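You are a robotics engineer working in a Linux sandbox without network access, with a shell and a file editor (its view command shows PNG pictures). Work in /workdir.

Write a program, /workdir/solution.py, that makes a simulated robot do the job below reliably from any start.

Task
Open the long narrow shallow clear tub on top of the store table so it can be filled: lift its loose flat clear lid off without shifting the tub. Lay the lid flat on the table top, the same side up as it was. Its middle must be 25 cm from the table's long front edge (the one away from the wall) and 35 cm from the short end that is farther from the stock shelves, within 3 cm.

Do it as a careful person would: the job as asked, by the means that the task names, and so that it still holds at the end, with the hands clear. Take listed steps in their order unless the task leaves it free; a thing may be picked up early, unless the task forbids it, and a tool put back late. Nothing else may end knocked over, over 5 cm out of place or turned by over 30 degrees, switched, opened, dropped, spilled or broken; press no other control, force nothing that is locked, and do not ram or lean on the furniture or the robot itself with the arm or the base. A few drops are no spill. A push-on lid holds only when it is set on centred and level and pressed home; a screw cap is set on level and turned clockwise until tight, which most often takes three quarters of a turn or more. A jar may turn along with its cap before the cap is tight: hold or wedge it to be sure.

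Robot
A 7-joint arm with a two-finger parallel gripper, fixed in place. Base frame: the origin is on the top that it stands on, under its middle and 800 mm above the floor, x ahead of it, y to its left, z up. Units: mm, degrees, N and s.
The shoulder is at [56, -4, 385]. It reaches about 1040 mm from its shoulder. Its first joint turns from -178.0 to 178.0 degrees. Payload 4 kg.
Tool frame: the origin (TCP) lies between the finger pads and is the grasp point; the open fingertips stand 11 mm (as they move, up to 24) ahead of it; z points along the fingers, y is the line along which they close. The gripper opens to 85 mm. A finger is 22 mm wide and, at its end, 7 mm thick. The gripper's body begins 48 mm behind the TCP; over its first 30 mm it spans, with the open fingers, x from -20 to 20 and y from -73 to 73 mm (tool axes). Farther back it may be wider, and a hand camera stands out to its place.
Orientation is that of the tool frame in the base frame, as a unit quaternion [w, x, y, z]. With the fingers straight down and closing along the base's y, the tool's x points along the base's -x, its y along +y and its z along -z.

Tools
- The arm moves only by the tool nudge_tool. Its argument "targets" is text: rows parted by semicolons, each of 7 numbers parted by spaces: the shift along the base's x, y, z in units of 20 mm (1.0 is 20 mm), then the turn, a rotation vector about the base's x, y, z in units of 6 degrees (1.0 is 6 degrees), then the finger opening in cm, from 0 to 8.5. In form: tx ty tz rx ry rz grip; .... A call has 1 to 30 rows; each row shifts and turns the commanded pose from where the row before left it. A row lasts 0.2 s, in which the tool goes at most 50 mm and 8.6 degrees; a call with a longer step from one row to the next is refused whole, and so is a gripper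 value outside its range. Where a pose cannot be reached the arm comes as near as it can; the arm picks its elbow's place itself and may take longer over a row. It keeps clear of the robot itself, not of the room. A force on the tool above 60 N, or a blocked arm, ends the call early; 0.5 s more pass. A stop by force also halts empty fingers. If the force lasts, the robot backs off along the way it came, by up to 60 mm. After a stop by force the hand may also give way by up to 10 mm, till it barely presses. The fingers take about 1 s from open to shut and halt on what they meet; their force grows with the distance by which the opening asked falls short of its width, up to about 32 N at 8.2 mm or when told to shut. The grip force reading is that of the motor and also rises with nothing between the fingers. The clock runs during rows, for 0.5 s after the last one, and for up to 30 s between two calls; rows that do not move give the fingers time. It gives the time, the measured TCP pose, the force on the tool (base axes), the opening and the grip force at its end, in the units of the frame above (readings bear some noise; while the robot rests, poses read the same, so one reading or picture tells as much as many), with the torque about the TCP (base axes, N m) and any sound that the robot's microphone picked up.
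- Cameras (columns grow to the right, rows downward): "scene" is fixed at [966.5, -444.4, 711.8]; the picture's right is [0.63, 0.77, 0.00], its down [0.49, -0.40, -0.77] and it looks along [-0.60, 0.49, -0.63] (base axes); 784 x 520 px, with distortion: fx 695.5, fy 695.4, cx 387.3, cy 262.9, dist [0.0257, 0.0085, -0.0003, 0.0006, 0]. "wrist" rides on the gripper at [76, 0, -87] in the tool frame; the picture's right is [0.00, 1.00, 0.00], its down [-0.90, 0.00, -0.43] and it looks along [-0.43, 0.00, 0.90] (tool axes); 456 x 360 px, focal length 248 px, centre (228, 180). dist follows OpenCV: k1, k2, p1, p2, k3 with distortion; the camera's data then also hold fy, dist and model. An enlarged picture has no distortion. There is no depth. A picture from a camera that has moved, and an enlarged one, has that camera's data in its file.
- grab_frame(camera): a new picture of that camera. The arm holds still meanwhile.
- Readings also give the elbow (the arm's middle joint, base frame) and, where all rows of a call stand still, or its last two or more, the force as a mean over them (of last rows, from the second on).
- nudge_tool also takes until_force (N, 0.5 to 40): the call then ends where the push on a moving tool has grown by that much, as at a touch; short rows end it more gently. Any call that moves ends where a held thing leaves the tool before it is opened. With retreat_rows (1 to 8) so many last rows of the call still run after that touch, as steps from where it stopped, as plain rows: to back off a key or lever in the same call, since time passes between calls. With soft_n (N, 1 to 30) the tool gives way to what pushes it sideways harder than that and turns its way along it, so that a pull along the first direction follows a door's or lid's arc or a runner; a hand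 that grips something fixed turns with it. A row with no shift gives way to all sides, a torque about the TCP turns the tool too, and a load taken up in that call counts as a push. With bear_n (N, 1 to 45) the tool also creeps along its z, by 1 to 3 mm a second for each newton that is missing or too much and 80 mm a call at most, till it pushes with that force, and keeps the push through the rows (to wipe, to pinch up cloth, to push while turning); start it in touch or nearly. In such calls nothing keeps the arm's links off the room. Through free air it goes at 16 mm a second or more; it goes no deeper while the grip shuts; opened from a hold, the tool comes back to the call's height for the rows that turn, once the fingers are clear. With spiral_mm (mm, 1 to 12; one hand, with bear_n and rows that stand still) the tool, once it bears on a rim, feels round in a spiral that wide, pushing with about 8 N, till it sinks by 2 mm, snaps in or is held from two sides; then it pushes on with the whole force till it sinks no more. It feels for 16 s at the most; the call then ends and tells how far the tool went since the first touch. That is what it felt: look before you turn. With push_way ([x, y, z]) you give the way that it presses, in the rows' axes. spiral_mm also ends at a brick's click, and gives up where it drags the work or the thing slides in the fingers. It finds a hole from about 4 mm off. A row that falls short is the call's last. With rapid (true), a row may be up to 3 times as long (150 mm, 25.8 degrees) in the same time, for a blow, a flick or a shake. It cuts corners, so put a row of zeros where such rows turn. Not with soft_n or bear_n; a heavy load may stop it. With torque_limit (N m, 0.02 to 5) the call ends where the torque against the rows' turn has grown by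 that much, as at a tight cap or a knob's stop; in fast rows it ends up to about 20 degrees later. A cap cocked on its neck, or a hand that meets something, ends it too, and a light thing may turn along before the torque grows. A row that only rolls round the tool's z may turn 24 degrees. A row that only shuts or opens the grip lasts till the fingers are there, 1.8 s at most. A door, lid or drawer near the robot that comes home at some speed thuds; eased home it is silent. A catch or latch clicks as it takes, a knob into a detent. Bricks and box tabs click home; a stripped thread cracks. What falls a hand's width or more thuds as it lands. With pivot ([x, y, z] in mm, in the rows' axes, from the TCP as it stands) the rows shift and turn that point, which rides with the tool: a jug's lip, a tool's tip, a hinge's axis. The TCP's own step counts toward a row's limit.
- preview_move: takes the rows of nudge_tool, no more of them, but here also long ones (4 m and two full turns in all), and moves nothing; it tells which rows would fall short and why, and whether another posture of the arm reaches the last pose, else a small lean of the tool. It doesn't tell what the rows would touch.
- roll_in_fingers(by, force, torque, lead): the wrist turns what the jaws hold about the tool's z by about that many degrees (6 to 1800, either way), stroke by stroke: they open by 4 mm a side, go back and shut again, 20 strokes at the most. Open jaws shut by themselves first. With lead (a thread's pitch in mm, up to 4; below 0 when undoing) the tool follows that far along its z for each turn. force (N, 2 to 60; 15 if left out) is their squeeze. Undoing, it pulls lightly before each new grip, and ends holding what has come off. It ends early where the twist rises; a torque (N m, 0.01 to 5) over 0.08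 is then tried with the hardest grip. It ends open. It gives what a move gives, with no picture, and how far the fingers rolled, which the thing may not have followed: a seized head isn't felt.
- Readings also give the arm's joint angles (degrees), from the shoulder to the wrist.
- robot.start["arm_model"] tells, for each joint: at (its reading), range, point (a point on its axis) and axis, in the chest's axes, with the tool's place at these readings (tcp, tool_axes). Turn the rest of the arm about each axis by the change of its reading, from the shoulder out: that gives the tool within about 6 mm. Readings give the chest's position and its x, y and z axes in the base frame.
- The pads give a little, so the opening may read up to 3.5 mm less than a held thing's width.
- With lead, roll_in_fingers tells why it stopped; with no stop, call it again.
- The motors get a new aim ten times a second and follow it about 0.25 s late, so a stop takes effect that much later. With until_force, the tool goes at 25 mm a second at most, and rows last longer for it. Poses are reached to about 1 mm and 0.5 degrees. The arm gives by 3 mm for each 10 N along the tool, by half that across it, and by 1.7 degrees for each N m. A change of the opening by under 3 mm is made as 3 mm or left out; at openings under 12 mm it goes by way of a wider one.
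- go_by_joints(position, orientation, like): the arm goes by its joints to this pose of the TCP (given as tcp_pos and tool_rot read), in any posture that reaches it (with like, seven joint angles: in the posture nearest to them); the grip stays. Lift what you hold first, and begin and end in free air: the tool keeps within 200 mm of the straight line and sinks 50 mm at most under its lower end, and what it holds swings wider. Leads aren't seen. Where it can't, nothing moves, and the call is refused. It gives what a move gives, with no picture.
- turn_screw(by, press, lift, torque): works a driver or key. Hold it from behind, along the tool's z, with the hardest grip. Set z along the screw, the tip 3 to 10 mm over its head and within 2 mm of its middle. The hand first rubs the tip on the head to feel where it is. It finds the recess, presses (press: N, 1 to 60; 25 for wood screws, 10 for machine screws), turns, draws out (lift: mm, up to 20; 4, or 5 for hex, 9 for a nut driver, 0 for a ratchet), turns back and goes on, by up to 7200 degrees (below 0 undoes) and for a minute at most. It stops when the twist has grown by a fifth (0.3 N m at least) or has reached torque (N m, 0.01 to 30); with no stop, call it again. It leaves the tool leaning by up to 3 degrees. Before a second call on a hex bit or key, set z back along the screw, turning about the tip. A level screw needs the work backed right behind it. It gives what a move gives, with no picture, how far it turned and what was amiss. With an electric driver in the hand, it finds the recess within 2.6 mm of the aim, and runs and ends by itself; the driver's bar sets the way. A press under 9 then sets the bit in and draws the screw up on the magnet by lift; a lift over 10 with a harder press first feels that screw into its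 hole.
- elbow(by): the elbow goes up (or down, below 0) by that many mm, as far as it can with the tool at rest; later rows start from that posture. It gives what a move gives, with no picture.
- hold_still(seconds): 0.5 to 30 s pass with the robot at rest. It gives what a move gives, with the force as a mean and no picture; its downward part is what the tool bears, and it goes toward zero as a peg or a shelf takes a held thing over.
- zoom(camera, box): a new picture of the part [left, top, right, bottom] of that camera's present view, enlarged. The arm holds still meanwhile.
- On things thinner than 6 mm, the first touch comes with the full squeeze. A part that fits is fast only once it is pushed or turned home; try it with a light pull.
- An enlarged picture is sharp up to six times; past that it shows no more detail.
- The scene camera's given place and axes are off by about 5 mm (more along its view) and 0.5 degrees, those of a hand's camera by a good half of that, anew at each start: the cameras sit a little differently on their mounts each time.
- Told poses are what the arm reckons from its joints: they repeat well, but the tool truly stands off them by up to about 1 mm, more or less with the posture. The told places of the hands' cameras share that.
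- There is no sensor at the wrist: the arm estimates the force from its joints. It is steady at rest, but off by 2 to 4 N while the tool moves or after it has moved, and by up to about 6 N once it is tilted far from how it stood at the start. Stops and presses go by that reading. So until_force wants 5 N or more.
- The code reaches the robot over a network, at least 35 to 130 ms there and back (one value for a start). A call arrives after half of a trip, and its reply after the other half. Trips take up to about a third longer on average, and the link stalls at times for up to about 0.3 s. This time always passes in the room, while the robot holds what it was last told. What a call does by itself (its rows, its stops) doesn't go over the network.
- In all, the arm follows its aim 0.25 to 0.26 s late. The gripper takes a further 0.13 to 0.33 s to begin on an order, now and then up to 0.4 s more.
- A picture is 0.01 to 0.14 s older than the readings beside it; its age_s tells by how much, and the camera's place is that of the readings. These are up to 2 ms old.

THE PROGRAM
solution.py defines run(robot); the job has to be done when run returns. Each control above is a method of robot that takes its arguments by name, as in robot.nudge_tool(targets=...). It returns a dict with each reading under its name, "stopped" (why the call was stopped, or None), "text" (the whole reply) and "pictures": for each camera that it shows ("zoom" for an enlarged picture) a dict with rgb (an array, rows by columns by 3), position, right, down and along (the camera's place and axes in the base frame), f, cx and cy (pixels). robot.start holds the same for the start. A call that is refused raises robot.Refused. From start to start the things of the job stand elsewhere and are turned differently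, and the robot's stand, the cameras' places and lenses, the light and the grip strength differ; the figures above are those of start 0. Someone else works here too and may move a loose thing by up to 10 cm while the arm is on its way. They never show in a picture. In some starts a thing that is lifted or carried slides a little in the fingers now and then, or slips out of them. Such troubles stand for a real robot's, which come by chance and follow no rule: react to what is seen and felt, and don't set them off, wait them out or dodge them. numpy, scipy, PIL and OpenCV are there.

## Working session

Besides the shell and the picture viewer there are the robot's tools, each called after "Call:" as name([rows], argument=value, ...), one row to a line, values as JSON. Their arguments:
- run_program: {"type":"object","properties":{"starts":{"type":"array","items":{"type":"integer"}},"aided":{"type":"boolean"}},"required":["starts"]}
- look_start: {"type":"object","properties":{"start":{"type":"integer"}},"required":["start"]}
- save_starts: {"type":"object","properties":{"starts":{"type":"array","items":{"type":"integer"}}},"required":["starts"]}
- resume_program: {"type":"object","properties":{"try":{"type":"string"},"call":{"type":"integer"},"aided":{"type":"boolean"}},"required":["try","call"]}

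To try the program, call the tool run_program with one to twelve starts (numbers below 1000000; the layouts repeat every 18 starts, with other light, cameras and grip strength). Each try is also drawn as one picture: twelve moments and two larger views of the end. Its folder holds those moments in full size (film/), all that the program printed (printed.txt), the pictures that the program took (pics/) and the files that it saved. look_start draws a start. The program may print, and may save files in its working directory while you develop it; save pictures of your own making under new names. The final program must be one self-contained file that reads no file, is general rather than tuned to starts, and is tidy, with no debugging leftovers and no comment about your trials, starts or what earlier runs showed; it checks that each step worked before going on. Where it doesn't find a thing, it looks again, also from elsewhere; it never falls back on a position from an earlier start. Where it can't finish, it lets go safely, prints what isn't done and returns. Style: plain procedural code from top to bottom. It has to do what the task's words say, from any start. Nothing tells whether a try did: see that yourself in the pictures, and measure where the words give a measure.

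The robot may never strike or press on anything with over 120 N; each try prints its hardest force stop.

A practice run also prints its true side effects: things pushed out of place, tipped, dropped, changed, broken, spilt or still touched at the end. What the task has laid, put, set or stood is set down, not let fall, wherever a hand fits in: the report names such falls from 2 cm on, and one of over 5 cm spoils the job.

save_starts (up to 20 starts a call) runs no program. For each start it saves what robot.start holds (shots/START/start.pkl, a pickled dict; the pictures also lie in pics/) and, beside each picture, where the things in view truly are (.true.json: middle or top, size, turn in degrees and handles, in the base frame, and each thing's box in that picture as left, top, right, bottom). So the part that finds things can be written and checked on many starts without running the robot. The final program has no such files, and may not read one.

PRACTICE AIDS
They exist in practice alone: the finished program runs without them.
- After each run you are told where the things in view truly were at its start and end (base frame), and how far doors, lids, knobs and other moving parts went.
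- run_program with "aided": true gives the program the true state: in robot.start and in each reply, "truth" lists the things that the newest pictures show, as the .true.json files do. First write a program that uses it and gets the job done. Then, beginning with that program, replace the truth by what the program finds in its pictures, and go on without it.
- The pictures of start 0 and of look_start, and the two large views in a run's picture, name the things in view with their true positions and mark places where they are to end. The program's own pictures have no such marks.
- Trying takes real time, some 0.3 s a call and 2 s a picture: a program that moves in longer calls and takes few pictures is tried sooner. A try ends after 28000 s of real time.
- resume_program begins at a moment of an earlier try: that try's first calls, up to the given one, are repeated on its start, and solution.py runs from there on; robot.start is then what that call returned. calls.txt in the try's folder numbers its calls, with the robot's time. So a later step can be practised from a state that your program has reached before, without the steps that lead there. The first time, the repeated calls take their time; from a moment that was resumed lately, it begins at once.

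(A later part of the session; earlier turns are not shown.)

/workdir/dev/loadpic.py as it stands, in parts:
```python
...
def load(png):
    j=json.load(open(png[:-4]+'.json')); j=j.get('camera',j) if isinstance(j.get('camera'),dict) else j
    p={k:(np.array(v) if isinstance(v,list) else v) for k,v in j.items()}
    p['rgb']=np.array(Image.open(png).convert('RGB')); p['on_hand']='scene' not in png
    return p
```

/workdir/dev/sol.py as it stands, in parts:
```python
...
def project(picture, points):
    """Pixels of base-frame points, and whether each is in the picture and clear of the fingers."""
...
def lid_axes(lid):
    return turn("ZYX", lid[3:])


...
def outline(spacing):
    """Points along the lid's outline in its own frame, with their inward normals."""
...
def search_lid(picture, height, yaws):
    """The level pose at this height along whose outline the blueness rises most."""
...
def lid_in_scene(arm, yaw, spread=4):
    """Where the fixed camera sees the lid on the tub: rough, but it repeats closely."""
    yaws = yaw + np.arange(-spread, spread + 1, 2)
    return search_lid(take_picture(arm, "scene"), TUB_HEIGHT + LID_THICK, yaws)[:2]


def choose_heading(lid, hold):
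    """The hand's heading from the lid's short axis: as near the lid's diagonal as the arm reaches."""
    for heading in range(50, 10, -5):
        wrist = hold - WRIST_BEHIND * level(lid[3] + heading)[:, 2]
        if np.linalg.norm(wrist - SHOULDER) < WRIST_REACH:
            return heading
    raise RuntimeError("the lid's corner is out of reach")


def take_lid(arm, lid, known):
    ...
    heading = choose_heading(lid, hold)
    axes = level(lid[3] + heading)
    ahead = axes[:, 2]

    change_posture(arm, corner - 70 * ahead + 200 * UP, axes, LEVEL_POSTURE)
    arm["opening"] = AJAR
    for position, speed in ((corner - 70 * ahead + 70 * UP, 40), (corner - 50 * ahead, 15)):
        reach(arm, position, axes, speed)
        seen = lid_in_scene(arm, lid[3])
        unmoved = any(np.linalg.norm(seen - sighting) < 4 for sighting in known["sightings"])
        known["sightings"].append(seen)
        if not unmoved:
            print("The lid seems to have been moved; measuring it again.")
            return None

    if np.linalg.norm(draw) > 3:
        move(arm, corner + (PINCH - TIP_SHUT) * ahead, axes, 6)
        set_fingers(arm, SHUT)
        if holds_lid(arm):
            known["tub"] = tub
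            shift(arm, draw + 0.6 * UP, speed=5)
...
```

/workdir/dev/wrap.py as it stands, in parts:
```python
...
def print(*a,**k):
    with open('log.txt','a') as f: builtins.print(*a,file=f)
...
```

```bash
cd /workdir && cat > /tmp/t13.py <<'EOF'
import sys,glob,numpy as np,cv2
sys.path.insert(0,'/workdir/dev'); import sol; from loadpic import load
np.set_printoptions(suppress=True,linewidth=200)
ims=[]
for f in sorted(glob.glob('/workdir/runs/020_start3626/pics/*scene.png'))[1:]:
    p=load(f); l=sol.search_lid(p,81,np.arange(-4,5,2)); print(f[-13:],l[[0,1,3]])
    im=p['rgb'][...,::-1].copy()
    pts,_=sol.outline(12); c,r,_=sol.project(p,l[:3]+pts@sol.lid_axes(l).T)
    for a,b in zip(c,r): cv2.circle(im,(int(a+.5),int(b+.5)),1,(0,0,255),-1)
    if not ims: c0,r0=int(np.clip(c.mean()-170,0,444)),int(np.clip(r.mean()-130,0,260))
    ims.append(im[r0:r0+260,c0:c0+340])
cv2.imwrite('/tmp/m.png',np.hstack(ims[1:5]))
EOF
python /tmp/t13.py
```

```text
009_scene.png [652.5 -82.5   0. ]
013_scene.png [652.5 -82.5   0. ]
023_scene.png [ 262.5 -482.5    0. ]
032_scene.png [652.5 -82.5   0. ]
042_scene.png [ 227.5 -482.5    0. ]
050_scene.png [652.5 -82.5   0. ]
060_scene.png [ 262.5 -482.5    0. ]
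062_scene.png [652.5 -82.5   0. ]
```

View /tmp/m.png

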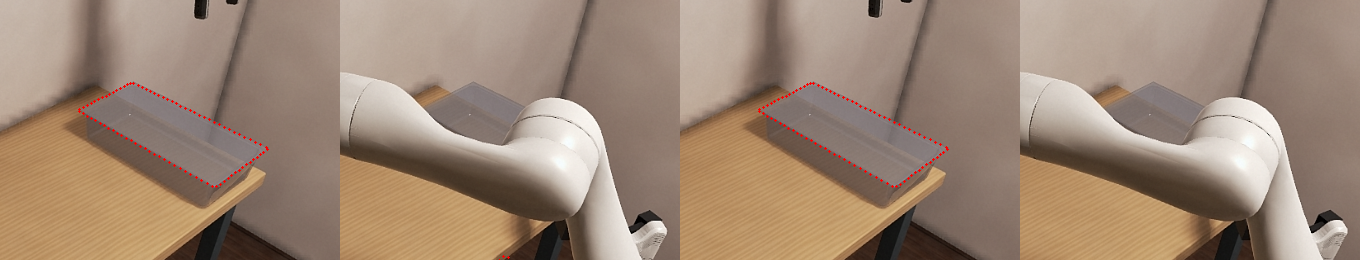

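```bash
cd /workdir/dev && python - <<'EOF'
s=open('sol.py').read()
old=s[s.index("        seen = lid_in_scene(arm, lid[3])"):s.index('            print("The lid seems to have been moved')]
new='''        if was_moved(arm, lid, known["sightings"]):
'''
s=s.replace(old,new)
s=s.replace('''def choose_heading''','''def was_moved(arm, lid, sightings):
    """Whether the fixed camera shows the lid at a new place. A far-off match means that the arm hides it."""
    seen = lid_in_scene(arm, lid[3])
    is_new = all(np.linalg.norm(seen - sighting) > 4 for sighting in sightings)
    sightings.append(seen)
    return is_new and np.linalg.norm(seen - lid[:2]) < 130


def choose_heading''')
open('sol.py','w').write(s)
EOF
cp sol.py ../solution.py
cat > /tmp/t14.py <<'EOF'
import sys,glob,numpy as np,cv2,re
sys.path.insert(0,'/workdir/dev'); import sol; from loadpic import load
np.set_printoptions(suppress=True,linewidth=200)
n=0
for d in sorted(sum([glob.glob('/workdir/runs/%s_*'%r) for r in sys.argv[1:]],[])):
    fs=sorted(glob.glob(d+'/pics/*scene.png'))[1:5]
    if len(fs)<4: continue
    P=np.array([sol.search_lid(load(f),81,np.arange(-4,5,2))[:2] for f in fs])
    e=np.linalg.norm(P-P[1],axis=1); n+=1
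    if e.max()>3: print(d.split('/')[-1],P[1],e.round(1))
print(n)
EOF
python /tmp/t14.py 018 019 020
```

```text
020_start3626 [652.5 -82.5] [  0.    0.  558.7   0. ]
35
```

Call:
run_program(starts=[5400,5401,5402,5403,5404,5405,5406,5407,5408,5409,5410,5411])

```text
start 5400: the program ran to its end; ended at 102 s after 44 calls; force stops 0; side effects: none; picture: runs/021_start5400/film.png
truly, at the start (base frame, mm): tub lid middle [650.0, 26.0, 78.0], turned 180.0 degrees; store table top [300.0, -52.0, 0.0], turned 0.0 degrees; clear tub middle [650.0, 26.0, 38.0], turned 180.0 degrees
truly, at the end (base frame, mm): tub lid middle [422.0, 0.0, 3.0], turned -180.0 degrees; store table top [300.0, -52.0, 0.0], turned 0.0 degrees; clear tub middle [650.0, 26.0, 38.0], turned 180.0 degrees
The lid's place is at [422.   0.].
The lid is on the tub at [651.  27.], turned by 0 degrees.
The lid is lying at [ 423. -132.], turned by 0 degrees.
The lid is lying at [423.   1.], turned by 0 degrees.
Done: the lid lies flat, 1 mm from its place.

start 5401: the program ran to its end; ended at 107 s after 45 calls; force stops 0; side effects: none; picture: runs/021_start5401/film.png
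truly, at the start (base frame, mm): tub lid middle [650.0, -75.0, 78.0], turned 180.0 degrees; store table top [300.0, -52.0, 0.0], turned 0.0 degrees; clear tub middle [650.0, -75.0, 38.0], turned 180.0 degrees
truly, at the end (base frame, mm): tub lid middle [421.0, 4.0, 3.0], turned 180.0 degrees; store table top [300.0, -52.0, 0.0], turned 0.0 degrees; clear tub middle [650.0, -75.0, 38.0], turned 180.0 degrees
The lid's place is at [422.   3.].
The lid is on the tub at [651. -71.], turned by 0 degrees.
The lid is lying at [ 420. -127.], turned by 0 degrees.
The lid is lying at [422.   7.], turned by -1 degrees.
Done: the lid lies flat, 4 mm from its place.

start 5402: the program ran to its end; ended at 106 s after 46 calls; force stops 0; side effects: none; picture: runs/021_start5402/film.png
truly, at the start (base frame, mm): tub lid middle [650.0, 5.0, 78.0], turned 180.0 degrees; store table top [300.0, -2.0, 0.0], turned 0.0 degrees; clear tub middle [650.0, 5.0, 38.0], turned 180.0 degrees
truly, at the end (base frame, mm): tub lid middle [423.0, 48.0, 3.0], turned 180.0 degrees; store table top [300.0, -2.0, 0.0], turned 0.0 degrees; clear tub middle [650.0, 5.0, 38.0], turned 180.0 degrees
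The lid's place is at [425.  48.].
The lid is on the tub at [653.   5.], turned by 0 degrees.
The lid is lying at [425. -84.], turned by 0 degrees.
The lid is lying at [426.  48.], turned by 0 degrees.
Done: the lid lies flat, 1 mm from its place.

start 5403: the program ran to its end; ended at 104 s after 45 calls; force stops 0; side effects: none; picture: runs/021_start5403/film.png
truly, at the start (base frame, mm): tub lid middle [628.0, 0.0, 78.0], turned 180.0 degrees; store table top [250.0, -52.0, 0.0], turned 0.0 degrees; clear tub middle [628.0, 0.0, 38.0], turned 180.0 degrees
truly, at the end (base frame, mm): tub lid middle [375.0, -5.0, 3.0], turned -180.0 degrees; store table top [250.0, -52.0, 0.0], turned 0.0 degrees; clear tub middle [628.0, 0.0, 38.0], turned 180.0 degrees
The lid's place is at [376.  -4.].
The lid is on the tub at [631.  -0.], turned by 0 degrees.
The lid is lying at [ 378. -138.], turned by 1 degrees.
The lid is lying at [378.  -7.], turned by 1 degrees.
Done: the lid lies flat, 4 mm from its place.

start 5404: the program ran to its end; ended at 105 s after 45 calls; force stops 0; side effects: none; picture: runs/021_start5404/film.png
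truly, at the start (base frame, mm): tub lid middle [694.0, 50.0, 78.0], turned 180.0 degrees; store table top [300.0, -2.0, 0.0], turned 0.0 degrees; clear tub middle [694.0, 50.0, 38.0], turned 180.0 degrees
truly, at the end (base frame, mm): tub lid middle [419.0, 46.0, 3.0], turned 180.0 degrees; store table top [300.0, -2.0, 0.0], turned 0.0 degrees; clear tub middle [694.0, 50.0, 38.0], turned 180.0 degrees
The lid's place is at [420.  45.].
The lid is on the tub at [694.  48.], turned by 0 degrees.
The lid is lying at [418. -92.], turned by 0 degrees.
The lid is lying at [418.  43.], turned by 0 degrees.
Done: the lid lies flat, 3 mm from its place.

start 5405: the program ran to its end; ended at 19 s after 10 calls; force stops 0; side effects: none; picture: runs/021_start5405/film.png
truly, at the start (base frame, mm): tub lid middle [650.0, -108.0, 78.0], turned 180.0 degrees; store table top [300.0, -52.0, 0.0], turned 0.0 degrees
truly, at the end (base frame, mm): tub lid middle [650.0, -108.0, 78.0], turned 180.0 degrees; store table top [300.0, -52.0, 0.0], turned 0.0 degrees; clear tub middle [650.0, -108.0, 38.0], turned 180.0 degrees
Not done: laying the lid at its place (the table's front edge and far end were not found).

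start 5406: the program ran to its end; ended at 102 s after 45 calls; force stops 0; side effects: none; picture: runs/021_start5406/film.png
truly, at the start (base frame, mm): tub lid middle [650.0, 99.0, 78.0], turned 180.0 degrees; store table top [300.0, -2.0, 0.0], turned 0.0 degrees
truly, at the end (base frame, mm): tub lid middle [423.0, 48.0, 3.0], turned 180.0 degrees; store table top [300.0, -2.0, 0.0], turned 0.0 degrees; clear tub middle [650.0, 99.0, 38.0], turned 180.0 degrees
The lid's place is at [425.  47.].
The lid is on the tub at [656.  99.], turned by 0 degrees.
The lid is lying at [429. -89.], turned by 0 degrees.
The lid is lying at [429.  47.], turned by 0 degrees.
Done: the lid lies flat, 4 mm from its place.

start 5407: the program ran to its end; ended at 102 s after 45 calls; force stops 0; side effects: none; picture: runs/021_start5407/film.png
truly, at the start (base frame, mm): tub lid middle [600.0, 91.0, 78.0], turned 180.0 degrees; store table top [250.0, -2.0, 0.0], turned 0.0 degrees; clear tub middle [600.0, 91.0, 38.0], turned 180.0 degrees
truly, at the end (base frame, mm): tub lid middle [369.0, 51.0, 3.0], turned 179.0 degrees; store table top [250.0, -2.0, 0.0], turned 0.0 degrees; clear tub middle [600.0, 91.0, 38.0], turned 180.0 degrees
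The lid's place is at [368.  52.].
The lid is on the tub at [598.  95.], turned by 0 degrees.
The lid is lying at [364. -79.], turned by 0 degrees.
The lid is lying at [367.  54.], turned by -1 degrees.
Done: the lid lies flat, 3 mm from its place.

start 5408: the program ran to its end; ended at 106 s after 46 calls; force stops 0; side effects: none; picture: runs/021_start5408/film.png
truly, at the start (base frame, mm): tub lid middle [650.0, -72.0, 78.0], turned 180.0 degrees; store table top [300.0, -52.0, 0.0], turned 0.0 degrees; clear tub middle [650.0, -72.0, 38.0], turned 180.0 degrees
truly, at the end (base frame, mm): tub lid middle [429.0, -7.0, 3.0], turned -180.0 degrees; store table top [300.0, -52.0, 0.0], turned 0.0 degrees; clear tub middle [650.0, -72.0, 38.0], turned 180.0 degrees
The lid's place is at [429.  -7.].
The lid is on the tub at [654. -78.], turned by 0 degrees.
The lid is lying at [ 432. -145.], turned by 1 degrees.
The lid is lying at [432. -13.], turned by 0 degrees.
Done: the lid lies flat, 7 mm from its place.

start 5409: the program ran to its end; ended at 100 s after 44 calls; force stops 0; side effects: none; picture: runs/021_start5409/film.png
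truly, at the start (base frame, mm): tub lid middle [650.0, 34.0, 78.0], turned 180.0 degrees; store table top [300.0, -52.0, 0.0], turned 0.0 degrees; clear tub middle [650.0, 34.0, 38.0], turned 180.0 degrees
truly, at the end (base frame, mm): tub lid middle [422.0, -1.0, 3.0], turned 180.0 degrees; store table top [300.0, -52.0, 0.0], turned 0.0 degrees; clear tub middle [650.0, 34.0, 38.0], turned 180.0 degrees
The lid's place is at [422.  -1.].
The lid is on the tub at [652.  36.], turned by 0 degrees.
The lid is lying at [ 424. -136.], turned by 0 degrees.
The lid is lying at [423.   0.], turned by 0 degrees.
Done: the lid lies flat, 2 mm from its place.

start 5410: the program ran to its end; ended at 106 s after 45 calls; force stops 0; side effects: none; picture: runs/021_start5410/film.png
truly, at the start (base frame, mm): tub lid middle [691.0, 0.0, 78.0], turned 180.0 degrees; store table top [300.0, -52.0, 0.0], turned 0.0 degrees
truly, at the end (base frame, mm): tub lid middle [422.0, 0.0, 3.0], turned 180.0 degrees; store table top [300.0, -52.0, 0.0], turned 0.0 degrees; clear tub middle [691.0, 0.0, 38.0], turned 180.0 degrees
The lid's place is at [422.   0.].
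The lid is on the tub at [691.   2.], turned by 0 degrees.
The lid is lying at [ 423. -133.], turned by -1 degrees.
The lid is lying at [422.   2.], turned by 0 degrees.
Done: the lid lies flat, 2 mm from its place.

start 5411: the program ran to its end; ended at 116 s after 45 calls; force stops 0; side effects: none; picture: runs/021_start5411/film.png
truly, at the start (base frame, mm): tub lid middle [600.0, -17.0, 78.0], turned 180.0 degrees; store table top [250.0, -2.0, 0.0], turned 0.0 degrees; clear tub middle [600.0, -17.0, 38.0], turned 180.0 degrees
truly, at the end (base frame, mm): tub lid middle [375.0, 54.0, 3.0], turned 180.0 degrees; store table top [250.0, -2.0, 0.0], turned 0.0 degrees; clear tub middle [600.0, -17.0, 38.0], turned 180.0 degrees
The lid's place is at [375.  54.].
The lid is on the tub at [602. -11.], turned by 0 degrees.
The lid is lying at [374. -74.], turned by 0 degrees.
The lid is lying at [376.  58.], turned by -1 degrees.
Done: the lid lies flat, 4 mm from its place.
```

```bash
cd /workdir && cat dev/sol.py
```

```text
"""Lift the loose lid off the clear tub and lay it at its place on the table.

The lid is far wider than the gripper, so a level hand pinches its overhanging corner, draws
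it out a little, takes a deeper hold and lifts it off. It is set down across the table's front
edge, where the lower finger has room, and then slid home with the fingertips.

Lengths are in mm and angles in degrees, in the base frame; the table top is z = 0.
"""
import cv2
import numpy as np
from scipy.optimize import least_squares
from scipy.spatial.transform import Rotation

# The job and its things
FROM_FRONT, FROM_END, ALLOWED = 250.0, 350.0, 30.0
LID_HALF = np.array([92.5, 177.5])
LID_THICK = 6.0
TUB_HALF = np.array([85.0, 170.0])
TUB_HEIGHT = 75.0

# The robot
CAMERA = np.array([76.0, 0.0, -87.0])   # in the tool frame
TIP_OPEN, TIP_SHUT = 11.0, 24.0         # fingertips ahead of the TCP
FINGER_HALF = 11.0
WIDE, AJAR, SHUT = 85.0, 20.0, 0.0
SHOULDER = np.array([56.0, -4.0, 385.0])
WRIST_BEHIND, WRIST_REACH = 310.0, 700.0
UPRIGHT_POSTURE = [-5, 30, 0, 70, 0, 80, -85]
LEVEL_POSTURE = [-62, 88, -12, 75, -65, 85, 70]
CLEAR_OF_ALL = np.array([480.0, -150.0, 380.0])

# The plan
PINCH = 6.5                             # fingertips past the corner; the tub is 10.6 past it
DRAW = 35.0                             # how far the lid is drawn out for the deep hold
DEEP = np.array([12.0, 12.0, 0.0])      # TCP from the corner in that hold, in the lid's axes
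OVERHANG = 60.0                         # of the lid beyond the front edge as it is set down
CLOSE_ENOUGH = 10.0

# Camera places as (position, hand yaw, hand pitch)
TABLE_VIEWS = [((560, -195, 485), 90, -15), ((780, -150, 420), 180, -20),
               ((780, 60, 420), 180, -20), ((440, -280, 500), 90, -15)]
# Where to look for the lid, as (from the far end, from the front edge)
LID_SEARCH_PLACES = [(130, 250), (330, 250), (130, 120), (330, 100), (450, 200)]
LID_RANGE = (480, 370)

# Grid of the top-down maps
CELL = 2.5
MAP_X, MAP_Y = np.arange(100.0, 1000.0, CELL), np.arange(-550.0, 550.0, CELL)
UP = np.array([0.0, 0.0, 1.0])


def turn(axes, angles):
    return Rotation.from_euler(axes, angles, degrees=True).as_matrix()


# ------------------------------------------------------------------ pictures

def project(picture, points):
    """Pixels of base-frame points, and whether each is in the picture and clear of the fingers."""
    rays = points - picture["position"]
    depth = np.maximum(rays @ picture["along"], 1.0)
    u, v = rays @ picture["right"] / depth, rays @ picture["down"] / depth
    k1, k2, p1, p2, k3 = picture.get("dist", np.zeros(5))
    r2 = np.minimum(u * u + v * v, 2.0)
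    gain = 1 + r2 * (k1 + r2 * (k2 + r2 * k3))
    bent_u = u * gain + 2 * p1 * u * v + p2 * (r2 + 2 * u * u)
    bent_v = v * gain + 2 * p2 * u * v + p1 * (r2 + 2 * v * v)
    col = picture["cx"] + picture["f"] * bent_u
    row = picture["cy"] + picture.get("fy", picture["f"]) * bent_v
    height, width = picture["rgb"].shape[:2]
    seen = (col > 2) & (col < width - 3) & (row > 2) & (row < height - 3) & (r2 < 2.0)
    if picture["on_hand"]:
        fingers = (np.abs(u) > 0.27) & (v > 0.09 + 0.9 * np.maximum(np.abs(u) - 0.55, 0))
        seen &= ~fingers & (v < 0.6)
    return col, row, seen


def sample(picture, image, points):
    """The image's values at a 2-D array of points, and whether each was seen."""
    col, row, seen = project(picture, points)
    values = cv2.remap(image, col.astype(np.float32), row.astype(np.float32), cv2.INTER_LINEAR,
                       borderMode=cv2.BORDER_REPLICATE)
    return values, seen


def blueness(picture):
    """Log ratio of blue to red: the clear plastic raises it over wood, floor and wall alike.

    Thin dark lines, which a sharpening camera draws along bright edges, are filled in.
    """
    rgb = cv2.GaussianBlur(picture["rgb"].astype(np.float32), (0, 0), 0.7) + 20
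    return cv2.morphologyEx(np.log(rgb[..., 2] / rgb[..., 0]), cv2.MORPH_CLOSE, np.ones((3, 3), np.uint8))


def plane(height):
    x, y = np.meshgrid(MAP_X, MAP_Y)
    return np.dstack([x, y, np.full_like(x, height)])


# ------------------------------------------------------------------ seeing the table

def table_rim(picture):
    """Points of the table top where its bright wood borders on the dark floor."""
    points = plane(0.0)
    red, seen = sample(picture, picture["rgb"][..., 0].astype(np.float32), points)
    blue, _ = sample(picture, blueness(picture), points)
    warmth = red * (1 - np.exp(blue))
    surely_wood = seen & (warmth >= np.percentile(warmth[seen], 93))
    wood_red, wood_blue = np.median(red[surely_wood]), np.median(blue[surely_wood])
    wood = seen & (red > 0.62 * wood_red) & (blue < wood_blue + 0.16)
    wood = cv2.morphologyEx(wood.astype(np.uint8), cv2.MORPH_OPEN, np.ones((3, 3), np.uint8))
    floor = cv2.dilate((seen & (red < 0.5 * wood_red)).astype(np.uint8), np.ones((5, 5), np.uint8))
    return points[(wood > cv2.erode(wood, np.ones((3, 3), np.uint8))) & (floor > 0)]


def longest_line(offsets):
    """Length and offset of the 5 mm band that holds most rim points."""
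    counts, bounds = np.histogram(offsets, np.arange(-1200.0, 1200.0))
    counts = np.convolve(counts, np.ones(5), "same")
    return counts.max() * CELL, bounds[counts.argmax()] + 0.5


def find_front_edge(rim):
    """The table's yaw, its front edge's offset and how far along that edge was seen; or None."""
    rim = rim[rim[:, 1] < 0]
    yaw = max(np.arange(-30, 30.1, 0.5), key=lambda a: longest_line(rim @ turn("z", a)[:, 1])[0])
    local = rim @ turn("z", yaw)
    length, front = longest_line(local[:, 1])
    if length < 200:
        return None
    edge = rim[np.abs(local[:, 1] - front) < 5]
    yaw = np.degrees(np.arctan(np.polyfit(edge[:, 0], edge[:, 1], 1)[0]))
    local = edge @ turn("z", yaw)
    return yaw, np.median(local[:, 1]), np.percentile(local[:, 0], 97)


def find_far_end(rim, yaw, front, seen_to):
    """The offset of the table's far end along the front edge; or None."""
    local = rim @ turn("z", yaw)
    offsets = local[(local[:, 1] > front + 10) & (local[:, 0] > seen_to - 15), 0]
    length, end = longest_line(offsets)
    return np.mean(offsets[np.abs(offsets - end) < 5]) if length >= 45 else None


# ------------------------------------------------------------------ seeing the lid
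# A lid pose is the middle of its top face (x, y, z), then its yaw, roll and pitch.

def lid_axes(lid):
    return turn("ZYX", lid[3:])


def resting(lid, tub):
    """How a lid in this pose rests, or None if it can't. While tub is None, the lid hasn't left the tub."""
    drop = np.abs(lid_axes(lid)[2, :2]) @ LID_HALF
    if drop < 1 and abs(lid[2] - TUB_HEIGHT - LID_THICK) < 25:
        return "on the tub"
    if tub is None or np.all(np.abs((lid[:3] - tub[:3]) @ turn("z", tub[3]))[:2] < TUB_HALF):
        return None
    if abs(lid[2] - drop - LID_THICK) > 25:
        return None
    if drop < 1:
        return "lying"
    return "leaning" if 30 < drop < TUB_HEIGHT else None


def near_corner(lid):
    """The lid's corner toward the robot and the table's front edge, at z = 0."""
    return np.append(lid[:2], 0) - turn("z", lid[3]) @ np.append(LID_HALF, 0)


def outline(spacing):
    """Points along the lid's outline in its own frame, with their inward normals."""
    points, normals = [], []
    for axis in (0, 1):
        span = LID_HALF[1 - axis] - 5
        for side in (-1, 1):
            for place in np.linspace(-span, span, int(2 * span / spacing) + 1):
                points.append(np.roll([side * LID_HALF[axis], place], axis))
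                normals.append(np.roll([-side, 0.0], axis))
    return np.pad(points, ((0, 0), (0, 1))), np.pad(normals, ((0, 0), (0, 1)))


def search_lid(picture, height, yaws):
    """The level pose at this height along whose outline the blueness rises most."""
    blue, seen = sample(picture, blueness(picture), plane(height))
    slope_y, slope_x = np.gradient(cv2.GaussianBlur(blue, (0, 0), 1.0))
    seen = cv2.erode(seen.astype(np.uint8), np.ones((5, 5), np.uint8))
    weight = seen / (np.hypot(slope_x, slope_y) + 0.02)
    slopes = [(slope * weight).astype(np.float32) for slope in (slope_x, slope_y)]
    points, normals = outline(CELL)
    radius = int(np.linalg.norm(LID_HALF) / CELL) + 2
    best_score, best = -np.inf, None
    for yaw in yaws:
        cells = np.rint(points @ turn("z", yaw).T / CELL).astype(int) + radius
        score = 0
        for slope, inward in zip(slopes, turn("z", yaw) @ normals.T):
            kernel = np.zeros((2 * radius + 1, 2 * radius + 1), np.float32)
            np.add.at(kernel, (cells[:, 1], cells[:, 0]), inward)
            score = score + cv2.filter2D(slope, -1, kernel, borderType=cv2.BORDER_CONSTANT)
        _, peak, _, (col, row) = cv2.minMaxLoc(score)
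        if peak > best_score:
            best_score, best = peak, np.array([MAP_X[col], MAP_Y[row], height, yaw, 0.0, 0.0])
    return best


def fit_lid(picture, lid, free, ranges):
    """Fit the pose values numbered in free to edges sought within ever narrower ranges.

    Gives the pose and, for each of the four sides, the length of it that lies on an edge.
    """
    blue = blueness(picture)
    lid = np.array(lid, float)
    spacing = 5.0
    points, normals = outline(spacing)
    tangents = np.cross(normals, UP)
    for reach in ranges:
        axes = lid_axes(lid)
        eye = (picture["position"] - lid[:3]) @ axes
        pixel = abs(eye[2]) / picture["f"]
        # Where a side faces the camera, the outline is that side's lower edge.
        facing = np.sum((eye - points) * normals, 1) < 0
        edge = points - np.outer(np.where(facing, LID_THICK - 0.5, 0.5), UP)
        steps = np.arange(-reach - 1.5 * pixel, reach + 1.5 * pixel, max(pixel / 3, 0.05))
        lines = edge[:, None] + steps[:, None] * normals[:, None]
        cuts = [sample(picture, blue, lid[:3] + (lines + aside * tangents[:, None]) @ axes.T)
                for aside in np.linspace(-3, 3, 5)]
        profile = np.mean([values for values, _ in cuts], 0)
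        rise = profile[:, 6:] - profile[:, :-6]
        summit = (rise[:, 1:-1] >= rise[:, :-2]) & (rise[:, 1:-1] > rise[:, 2:])
        summit &= rise[:, 1:-1] > np.maximum(0.025, 0.55 * rise.max(1))[:, None]
        found = summit.any(1) & np.all([seen.all(1) for _, seen in cuts], 0)
        if found.sum() < 12:
            return lid, np.zeros(4)
        outermost = steps[summit.argmax(1) + 4]
        rays = (edge + outermost[:, None] * normals - eye)[found] @ axes.T

        def misses(values):
            lid[free] = values
            moved_axes = lid_axes(lid)
            moved_eye, moved_rays = (picture["position"] - lid[:3]) @ moved_axes, rays @ moved_axes
            hits = moved_eye + moved_rays * ((edge[found, 2] - moved_eye[2]) / moved_rays[:, 2])[:, None]
            return np.sum((hits - edge[found]) * normals[found], 1)

        # The first loss draws the pose in from afar, the second sheds stray edges.
        for loss in ("soft_l1", "cauchy"):
            lid[free] = least_squares(misses, lid[free], loss=loss, f_scale=max(reach / 6, 0.5)).x
        fitting = normals[found][np.abs(misses(lid[free])) < 1.0 + pixel / 2]
    counts = [np.sum(fitting[:, axis] == side) for axis in (0, 1) for side in (1, -1)]
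    return lid, spacing * np.array(counts)


def square_corners(picture, lid):
    """How many corners are filled with plastic; the open tub's rim has round ones."""
    blue, count = blueness(picture), 0
    for signs in ((1, 1), (1, -1), (-1, 1), (-1, -1)):
        insets = np.array([[(3, 3), (3, 4), (4, 3)], [(-4, -4), (-4, 3), (3, -4)], [(5, 25), (25, 5), (25, 25)]])
        local = np.pad((LID_HALF - insets) * signs, ((0, 0), (0, 0), (0, 1)))
        values, seen = sample(picture, blue, lid[:3] + local @ lid_axes(lid).T)
        tip, outside, inside = np.median(values, 1)
        count += bool(seen.all() and tip - outside > max(0.04, 0.35 * (inside - outside)))
    return count


def best_lid(picture, tub):
    """Of the poses in which the lid can rest, the one with most of its outline on edges, and that share."""
    fits = []
    for height in [TUB_HEIGHT] if tub is None else [TUB_HEIGHT, TUB_HEIGHT / 2, 0.0]:
        rough = search_lid(picture, height + LID_THICK, np.arange(-90, 90, 3))
        fits.append(fit_lid(picture, rough, [0, 1, 3], (8, 5)))
        fits.append(fit_lid(picture, rough, [0, 1, 2, 3], (8, 5)))
        fits.append(fit_lid(picture, rough, [0, 1, 2, 3], (16, 8, 5)))
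        if tub is not None:
            fits.append(fit_lid(picture, fits[-1][0], [0, 1, 2, 3, 4, 5], (16, 8, 5)))
    lid, lengths = max((fit for fit in fits if resting(fit[0], tub)), key=lambda fit: fit[1].sum())
    return lid, lengths.sum() / (4 * LID_HALF.sum())


# ------------------------------------------------------------------ moving
# arm holds the robot, its last readings, the opening asked and where a held lid can be put back.

def tcp(arm):
    return np.array(arm["readings"]["tcp_pos"], float)


def tool_axes(arm):
    return Rotation.from_quat(np.roll(arm["readings"]["tool_rot"], -1)).as_matrix()


def upright(yaw, pitch=0.0):
    """Fingers down; at yaw 90 the camera is on the front edge's side. A pitch below 0 steepens its view."""
    return turn("ZY", [yaw, -pitch]) @ np.diag([-1.0, 1.0, -1.0])


def level(heading):
    """Fingers level and closing vertically, with the camera on the side away from the table."""
    return turn("z", heading) @ np.array([[0.0, 0.0, 1.0], [-1.0, 0.0, 0.0], [0.0, -1.0, 0.0]])


def shift(arm, step, spin=(0, 0, 0), speed=40.0, **options):
    """Shift and turn the tool, easing in and out; speed is in mm a row. Tells why it stopped, if it did."""
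    count = int(np.ceil(np.pi / 2 * max(np.linalg.norm(step) / speed, np.linalg.norm(spin) / 8.0, 0.1)))
    calls = int(np.ceil(count / 30))
    rows = int(np.ceil(count / calls))
    shares = np.sin(np.pi * (np.arange(rows) + 0.5) / rows)
    whole = np.append(np.divide(step, 20), np.divide(spin, 6)) / calls / shares.sum()
    targets = "; ".join(" ".join(f"{value:.4f}" for value in np.append(whole * share, arm["opening"] / 10))
                        for share in shares)
    for _ in range(calls):
        arm["readings"] = arm["robot"].nudge_tool(targets=targets, **options)
        if arm["readings"]["stopped"]:
            break
    return arm["readings"]["stopped"]


def move(arm, position, axes=None, speed=40.0, **options):
    """Go straight to a pose. Tells whether the tool got there."""
    axes = tool_axes(arm) if axes is None else axes
    spin = Rotation.from_matrix(axes @ tool_axes(arm).T).as_rotvec(degrees=True)
    stopped = shift(arm, position - tcp(arm), spin, speed, **options)
    return not stopped and np.linalg.norm(position - tcp(arm)) < 5


def reach(arm, position, axes, speed=40.0):
    """A move through free air that has to succeed."""
    if not (move(arm, position, axes, speed) or move(arm, position, axes, speed / 2)):
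        raise RuntimeError(f"the hand can't get to {np.round(position)}")


def change_posture(arm, position, axes, like):
    orientation = np.roll(Rotation.from_matrix(axes).as_quat(), 1)
    arm["readings"] = arm["robot"].go_by_joints(position=position.tolist(), orientation=orientation.tolist(), like=like)
    if arm["readings"]["stopped"]:
        raise RuntimeError(f"the arm was stopped: {arm['readings']['stopped']}")


def set_fingers(arm, opening):
    arm["opening"] = opening
    arm["readings"] = arm["robot"].nudge_tool(targets=f"0 0 0 0 0 0 {opening / 10:.2f}")


def holds_lid(arm):
    return arm["opening"] == SHUT and arm["readings"]["gripper_width"] > LID_THICK - 3.5


def withdraw(arm):
    """Open the level hand, draw it straight back from the lid and raise it."""
    set_fingers(arm, AJAR + 5)
    shift(arm, -70 * tool_axes(arm)[:, 2], speed=15)
    shift(arm, (280 - tcp(arm)[2]) * UP)


def take_picture(arm, camera, box=None):
    if box is None:
        picture = arm["robot"].grab_frame(camera=camera)["pictures"][camera]
    else:
        picture = arm["robot"].zoom(camera=camera, box=box)["pictures"]["zoom"]
    return dict(picture, on_hand=camera == "wrist")


def aim_camera(arm, eye, yaw, pitch):
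    """Bring the hand's camera to this place, or as near as the arm reaches."""
    axes = upright(yaw, pitch)
    position = np.array(eye, float) - axes @ CAMERA
    wrist = position - WRIST_BEHIND * axes[:, 2] - SHOULDER
    position -= wrist * max(0.0, 1 - WRIST_REACH / np.linalg.norm(wrist))
    arm["opening"] = WIDE
    if tool_axes(arm)[2, 2] > -0.7 or tool_axes(arm)[:, 0] @ axes[:, 0] < -0.5:
        change_posture(arm, position, axes, UPRIGHT_POSTURE)
    reach(arm, position, axes)


# ------------------------------------------------------------------ the steps

def measure_table(arm):
    """The corner of the front edge and the end far from the shelves, and the table's yaw."""
    rims, front_edge = [], None
    for view in TABLE_VIEWS:
        aim_camera(arm, *view)
        rims.append(table_rim(take_picture(arm, "wrist")))
        front_edge = front_edge or find_front_edge(rims[-1])
        for rim in rims if front_edge else []:
            end = find_far_end(rim, *front_edge)
            if end is not None:
                yaw, front, _ = front_edge
                return turn("z", yaw) @ [end, front, 0.0], yaw
    raise RuntimeError("the table's front edge and far end were not found")


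def locate_lid(arm, expected, table_corner, table, tub):
    """The lid's pose as seen from above it. Looks along the table, and follows up doubtful sightings on it."""
    elsewhere = [table_corner + table @ [-along, across, 0.0] for along, across in LID_SEARCH_PLACES]
    for place in [expected] + elsewhere:
        for _ in range(3):
            along, across = (place[:2] - table_corner[:2]) @ table[:2, :2] * [-1, 1]
            if not (0 < along < LID_RANGE[0] and 0 < across < LID_RANGE[1]):
                break
            aim_camera(arm, (place[0], place[1] - 90, 450), 90, -10)
            picture = take_picture(arm, "wrist")
            lid, share = best_lid(picture, tub)
            offset = np.linalg.norm(lid[:2] - place[:2])
            if share > 0.65 and offset < 90 and square_corners(picture, lid) >= 2:
                return lid
            if share < 0.3 or offset < 10:
                break
            place = lid
    raise RuntimeError("the lid was not found")


def measure_corner(arm, lid):
    """The lid on the tub, with its near corner measured closely; or None if it isn't there.

    The two views are half a turn apart, so the error of the camera's mount cancels in their mean.
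    """
    lid = np.array([lid[0], lid[1], TUB_HEIGHT + LID_THICK, lid[3], 0.0, 0.0])
    spot = near_corner(lid) + turn("z", lid[3]) @ [25.0, 25.0, lid[2]]
    fits = []
    for yaw in (90, 180, 270):      # 180 is only passed on the way round
        aim_camera(arm, spot + 170 * UP, yaw, -15)
        if yaw != 180:
            picture = take_picture(arm, "wrist", [114, 44, 342, 224])
            fit, lengths = fit_lid(picture, lid, [0, 1], (16, 8, 3))
            if min(lengths[0], lengths[2]) < 35:
                return None
            fits.append(fit)
    return np.mean(fits, 0) if np.linalg.norm(fits[0] - fits[1]) < 20 else None


def lid_in_scene(arm, yaw, spread=4):
    """Where the fixed camera sees the lid on the tub: rough, but it repeats closely."""
    yaws = yaw + np.arange(-spread, spread + 1, 2)
    return search_lid(take_picture(arm, "scene"), TUB_HEIGHT + LID_THICK, yaws)[:2]


def was_moved(arm, lid, sightings):
    """Whether the fixed camera shows the lid at a new place. A far-off match means that the arm hides it."""
    seen = lid_in_scene(arm, lid[3])
    is_new = all(np.linalg.norm(seen - sighting) > 4 for sighting in sightings)
    sightings.append(seen)
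    return is_new and np.linalg.norm(seen - lid[:2]) < 130


def choose_heading(lid, hold):
    """The hand's heading from the lid's short axis: as near the lid's diagonal as the arm reaches."""
    for heading in range(50, 10, -5):
        wrist = hold - WRIST_BEHIND * level(lid[3] + heading)[:, 2]
        if np.linalg.norm(wrist - SHOULDER) < WRIST_REACH:
            return heading
    raise RuntimeError("the lid's corner is out of reach")


def take_lid(arm, lid, known):
    """Get a deep hold on the lid's near corner. Gives the hand's heading on the lid, or None."""
    tub = lid if known["tub"] is None else known["tub"]     # an untouched lid is centred on the tub
    frame = turn("z", lid[3])
    corner = near_corner(lid) + (TUB_HEIGHT + LID_THICK / 2 + 0.4) * UP
    stands_out = -TUB_HALF - ((corner - tub[:3]) @ turn("z", tub[3]))[:2]
    draw = frame @ [0.0, -max(0.0, DRAW + LID_HALF[1] - TUB_HALF[1] - stands_out[1]), 0.0]
    hold = corner + draw + frame @ DEEP
    heading = choose_heading(lid, hold)
    axes = level(lid[3] + heading)
    ahead = axes[:, 2]

    change_posture(arm, corner - 70 * ahead + 200 * UP, axes, LEVEL_POSTURE)
    arm["opening"] = AJAR
    for position, speed in ((corner - 70 * ahead + 70 * UP, 40), (corner - 50 * ahead, 15)):
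        reach(arm, position, axes, speed)
        if was_moved(arm, lid, known["sightings"]):
            print("The lid seems to have been moved; measuring it again.")
            return None

    if np.linalg.norm(draw) > 3:
        move(arm, corner + (PINCH - TIP_SHUT) * ahead, axes, 6)
        set_fingers(arm, SHUT)
        if holds_lid(arm):
            known["tub"] = tub
            shift(arm, draw + 0.6 * UP, speed=5)
        if not holds_lid(arm):
            print("The pinch on the lid's corner didn't hold.")
            return None
        set_fingers(arm, AJAR)
    move(arm, hold, axes, 8)
    set_fingers(arm, SHUT)
    if not holds_lid(arm):
        print("The deep hold missed the lid.")
        return None
    arm["put_back"] = hold, axes
    return heading


def lay_lid(arm, heading, middle, yaw):
    """Lift the held lid off and set it down with its middle here. Tells whether it stayed in the hand."""
    frame, axes = turn("z", yaw), level(yaw + heading)
    over = near_corner(np.append(middle, yaw)) + frame @ DEEP
    height = tcp(arm)[2] + 15
    for position, orientation, speed in ((tcp(arm) + 15 * UP, None, 4), (over + height * UP, axes, 14),
                                         (over + 25 * UP, axes, 10)):
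        arrived = move(arm, position, orientation, speed)
        if not holds_lid(arm):
            return False
        if not arrived and not move(arm, position, orientation, speed):
            raise RuntimeError("the way with the lid is blocked")
    # If the lower finger meets the table, try again farther out from the edge.
    for outward in (0, 15, 30):
        place = over - outward * frame[:, 1]
        if outward:
            move(arm, place + 25 * UP, axes, 5)
        landed = move(arm, place + (LID_THICK / 2 + 0.5) * UP, axes, 4, until_force=12)
        if landed or not holds_lid(arm) or tcp(arm)[2] < LID_THICK:
            return holds_lid(arm)
        shift(arm, 15 * UP, speed=5)
    raise RuntimeError("the lid can't be set down")


def slide(arm, start, step, yaw, spin=0.0):
    """Lower the open fingertips to start, move them by step unless they met something, and lift them."""
    axes = upright(yaw + 90)
    position = start + TIP_OPEN * UP
    reach(arm, position + 120 * UP, axes)
    if move(arm, position + 15 * UP, axes, 5, until_force=12):
        move(arm, position, axes, 4)
        shift(arm, step, spin * UP, speed=8)
    shift(arm, 12 * UP, speed=5)
    shift(arm, 110 * UP)


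def slide_home(arm, lid, goal, yaw):
    """Push the lid by its front edge if it lies in line with the goal; else move it by a light press."""
    frame = turn("z", yaw)
    middle = np.append(lid[:2], 0.0)
    aside, ahead, _ = (goal - middle) @ frame
    askew = (yaw - lid[3] + 90) % 180 - 90
    if abs(aside) < CLOSE_ENOUGH < ahead and abs(askew) < 5:
        start = middle + frame @ [0.0, -LID_HALF[1] - FINGER_HALF - 22, 2.0]
        slide(arm, start, frame @ [0.0, ahead + 22, 0.0], yaw)
    else:
        spin = np.clip(askew, -30, 30)
        slide(arm, middle + (LID_THICK - 2.5) * UP, goal - middle, yaw - spin, spin)


def push_off_tub(arm, lid):
    """Push a lid that leans on the tub away by its high edge, with the fingertips just over the rim."""
    axes = lid_axes(lid)
    away = np.append(axes[:2, 2], 0.0) / np.linalg.norm(axes[:2, 2])
    extent = np.abs(away @ axes)[:2] @ LID_HALF + FINGER_HALF + 22
    start = np.append(lid[:2], TUB_HEIGHT + 2.5) - extent * away
    slide(arm, start, extent * away, (np.degrees(np.arctan2(away[1], away[0])) - 45) % 180 - 45)


def let_go(arm):
    """Put a held lid back on the tub, and take the hand away."""
    if holds_lid(arm) and arm["put_back"]:
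        position, axes = arm["put_back"]
        shift(arm, (position[2] + 15 - tcp(arm)[2]) * UP, speed=10)
        move(arm, position + 15 * UP, axes, 14)
        move(arm, position, axes, 4, until_force=12)
    if tool_axes(arm)[2, 2] > -0.7:
        withdraw(arm)
    elif tcp(arm)[2] < 200:
        shift(arm, (200 - tcp(arm)[2]) * UP)


def open_tub(arm):
    """Measure the table, then look at the lid and take the next step until it lies at its place."""
    reach(arm, CLEAR_OF_ALL, tool_axes(arm))
    eye, yaw, pitch = TABLE_VIEWS[0]
    change_posture(arm, eye - upright(yaw, pitch) @ CAMERA, upright(yaw, pitch), UPRIGHT_POSTURE)
    table_corner, table_yaw = measure_table(arm)
    table = turn("z", table_yaw)
    goal = table_corner + table @ [-FROM_END, FROM_FRONT, 0.0]
    print(f"The lid's place is at {np.round(goal[:2])}.")

    known = {"tub": None, "sightings": []}
    expected, aim, miss = lid_in_scene(arm, table_yaw, 90), goal, np.inf
    for _ in range(10):
        lid = expected = locate_lid(arm, expected, table_corner, table, known["tub"])
        state = resting(lid, known["tub"])
        print(f"The lid is {state} at {np.round(lid[:2])}, turned by {round(lid[3])} degrees.")
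        miss = np.linalg.norm(lid[:2] - goal[:2]) if state == "lying" else np.inf
        if state == "lying":
            if np.linalg.norm(lid[:2] - aim[:2]) < CLOSE_ENOUGH:
                break
            slide_home(arm, lid, aim, table_yaw)
            expected = aim
        elif state == "leaning":
            push_off_tub(arm, lid)
        else:
            known["sightings"].append(lid_in_scene(arm, lid[3]))
            lid = measure_corner(arm, lid)
            if lid is None:
                continue
            heading = take_lid(arm, lid, known)
            if heading is not None:
                # If the tub stands close to the goal, aim a little away from it.
                gap = (known["tub"][:3] - goal) @ table[:, 0] - TUB_HALF[0] - LID_HALF[0]
                aim = goal + np.clip(gap - 10, -ALLOWED / 2, 0) * table[:, 0]
                expected = aim - (FROM_FRONT - LID_HALF[1] + OVERHANG) * table[:, 1]
                if not lay_lid(arm, heading, expected, table_yaw):
                    print("The lid slipped out of the fingers.")
            withdraw(arm)
    if miss > ALLOWED:
        raise RuntimeError("ten steps did not bring the lid there")
    print(f"Done: the lid lies flat, {miss:.0f} mm from its place.")


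def run(robot):
    arm = {"robot": robot, "readings": robot.start, "opening": WIDE, "put_back": None}
    try:
        open_tub(arm)
    except (RuntimeError, ValueError, robot.Refused) as trouble:
        print(f"Not done: laying the lid at its place ({trouble}).")
        try:
            let_go(arm)
        except robot.Refused as refusal:
            print(f"The hand could not be taken away: {refusal}")
```

```bash
cd /workdir && ls runs/021_start5405 runs/021_start5405/pics && cat runs/021_start5405/printed.txt && cat dev/loadpic.py dev/mont.py
```

```text
runs/021_start5405:
calls.txt
film
film.png
pics
printed.txt
solution.py

runs/021_start5405/pics:
000_scene.json
000_scene.png
000_wrist.json
000_wrist.png
005_wrist.json
005_wrist.png
008_wrist.json
008_wrist.png
010_wrist.json
010_wrist.png
013_wrist.json
013_wrist.png
Not done: laying the lid at its place (the table's front edge and far end were not found).
import json,numpy as np
from PIL import Image
def load(png):
    j=json.load(open(png[:-4]+'.json')); j=j.get('camera',j) if isinstance(j.get('camera'),dict) else j
    p={k:(np.array(v) if isinstance(v,list) else v) for k,v in j.items()}
    p['rgb']=np.array(Image.open(png).convert('RGB')); p['on_hand']='scene' not in png
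    return p
import sys
from PIL import Image, ImageDraw
out=sys.argv[1]; cols=int(sys.argv[2]); sc=float(sys.argv[3]); fs=sys.argv[4:]
ims=[Image.open(f).convert('RGB') for f in fs]
ims=[i.resize((int(i.width*sc),int(i.height*sc)),Image.LANCZOS) for i in ims]
w=max(i.width for i in ims); h=max(i.height for i in ims)
W=Image.new('RGB',(w*cols,h*((len(ims)+cols-1)//cols)))
for k,(i,f) in enumerate(zip(ims,fs)):
    ImageDraw.Draw(i).text((3,3),'/'.join(f.split('/')[-3:]),fill='red')
    W.paste(i,((k%cols)*w,(k//cols)*h))
W.save(out)
```

```bash
cd /workdir && python3 dev/mont.py /tmp/m.png 2 1.6 runs/021_start5405/pics/005_wrist.png runs/021_start5405/pics/008_wrist.png runs/021_start5405/pics/010_wrist.png runs/021_start5405/pics/013_wrist.png; cat runs/021_start5405/calls.txt | cut -c1-200
```

```text
1 2.6 s nudge_tool
2 7.3 s go_by_joints
3 8.0 s nudge_tool
4 8.1 s grab_frame
5 12.3 s nudge_tool
6 12.4 s grab_frame
7 14.8 s nudge_tool
8 14.8 s grab_frame
9 19.0 s nudge_tool
10 19.1 s grab_frame
```

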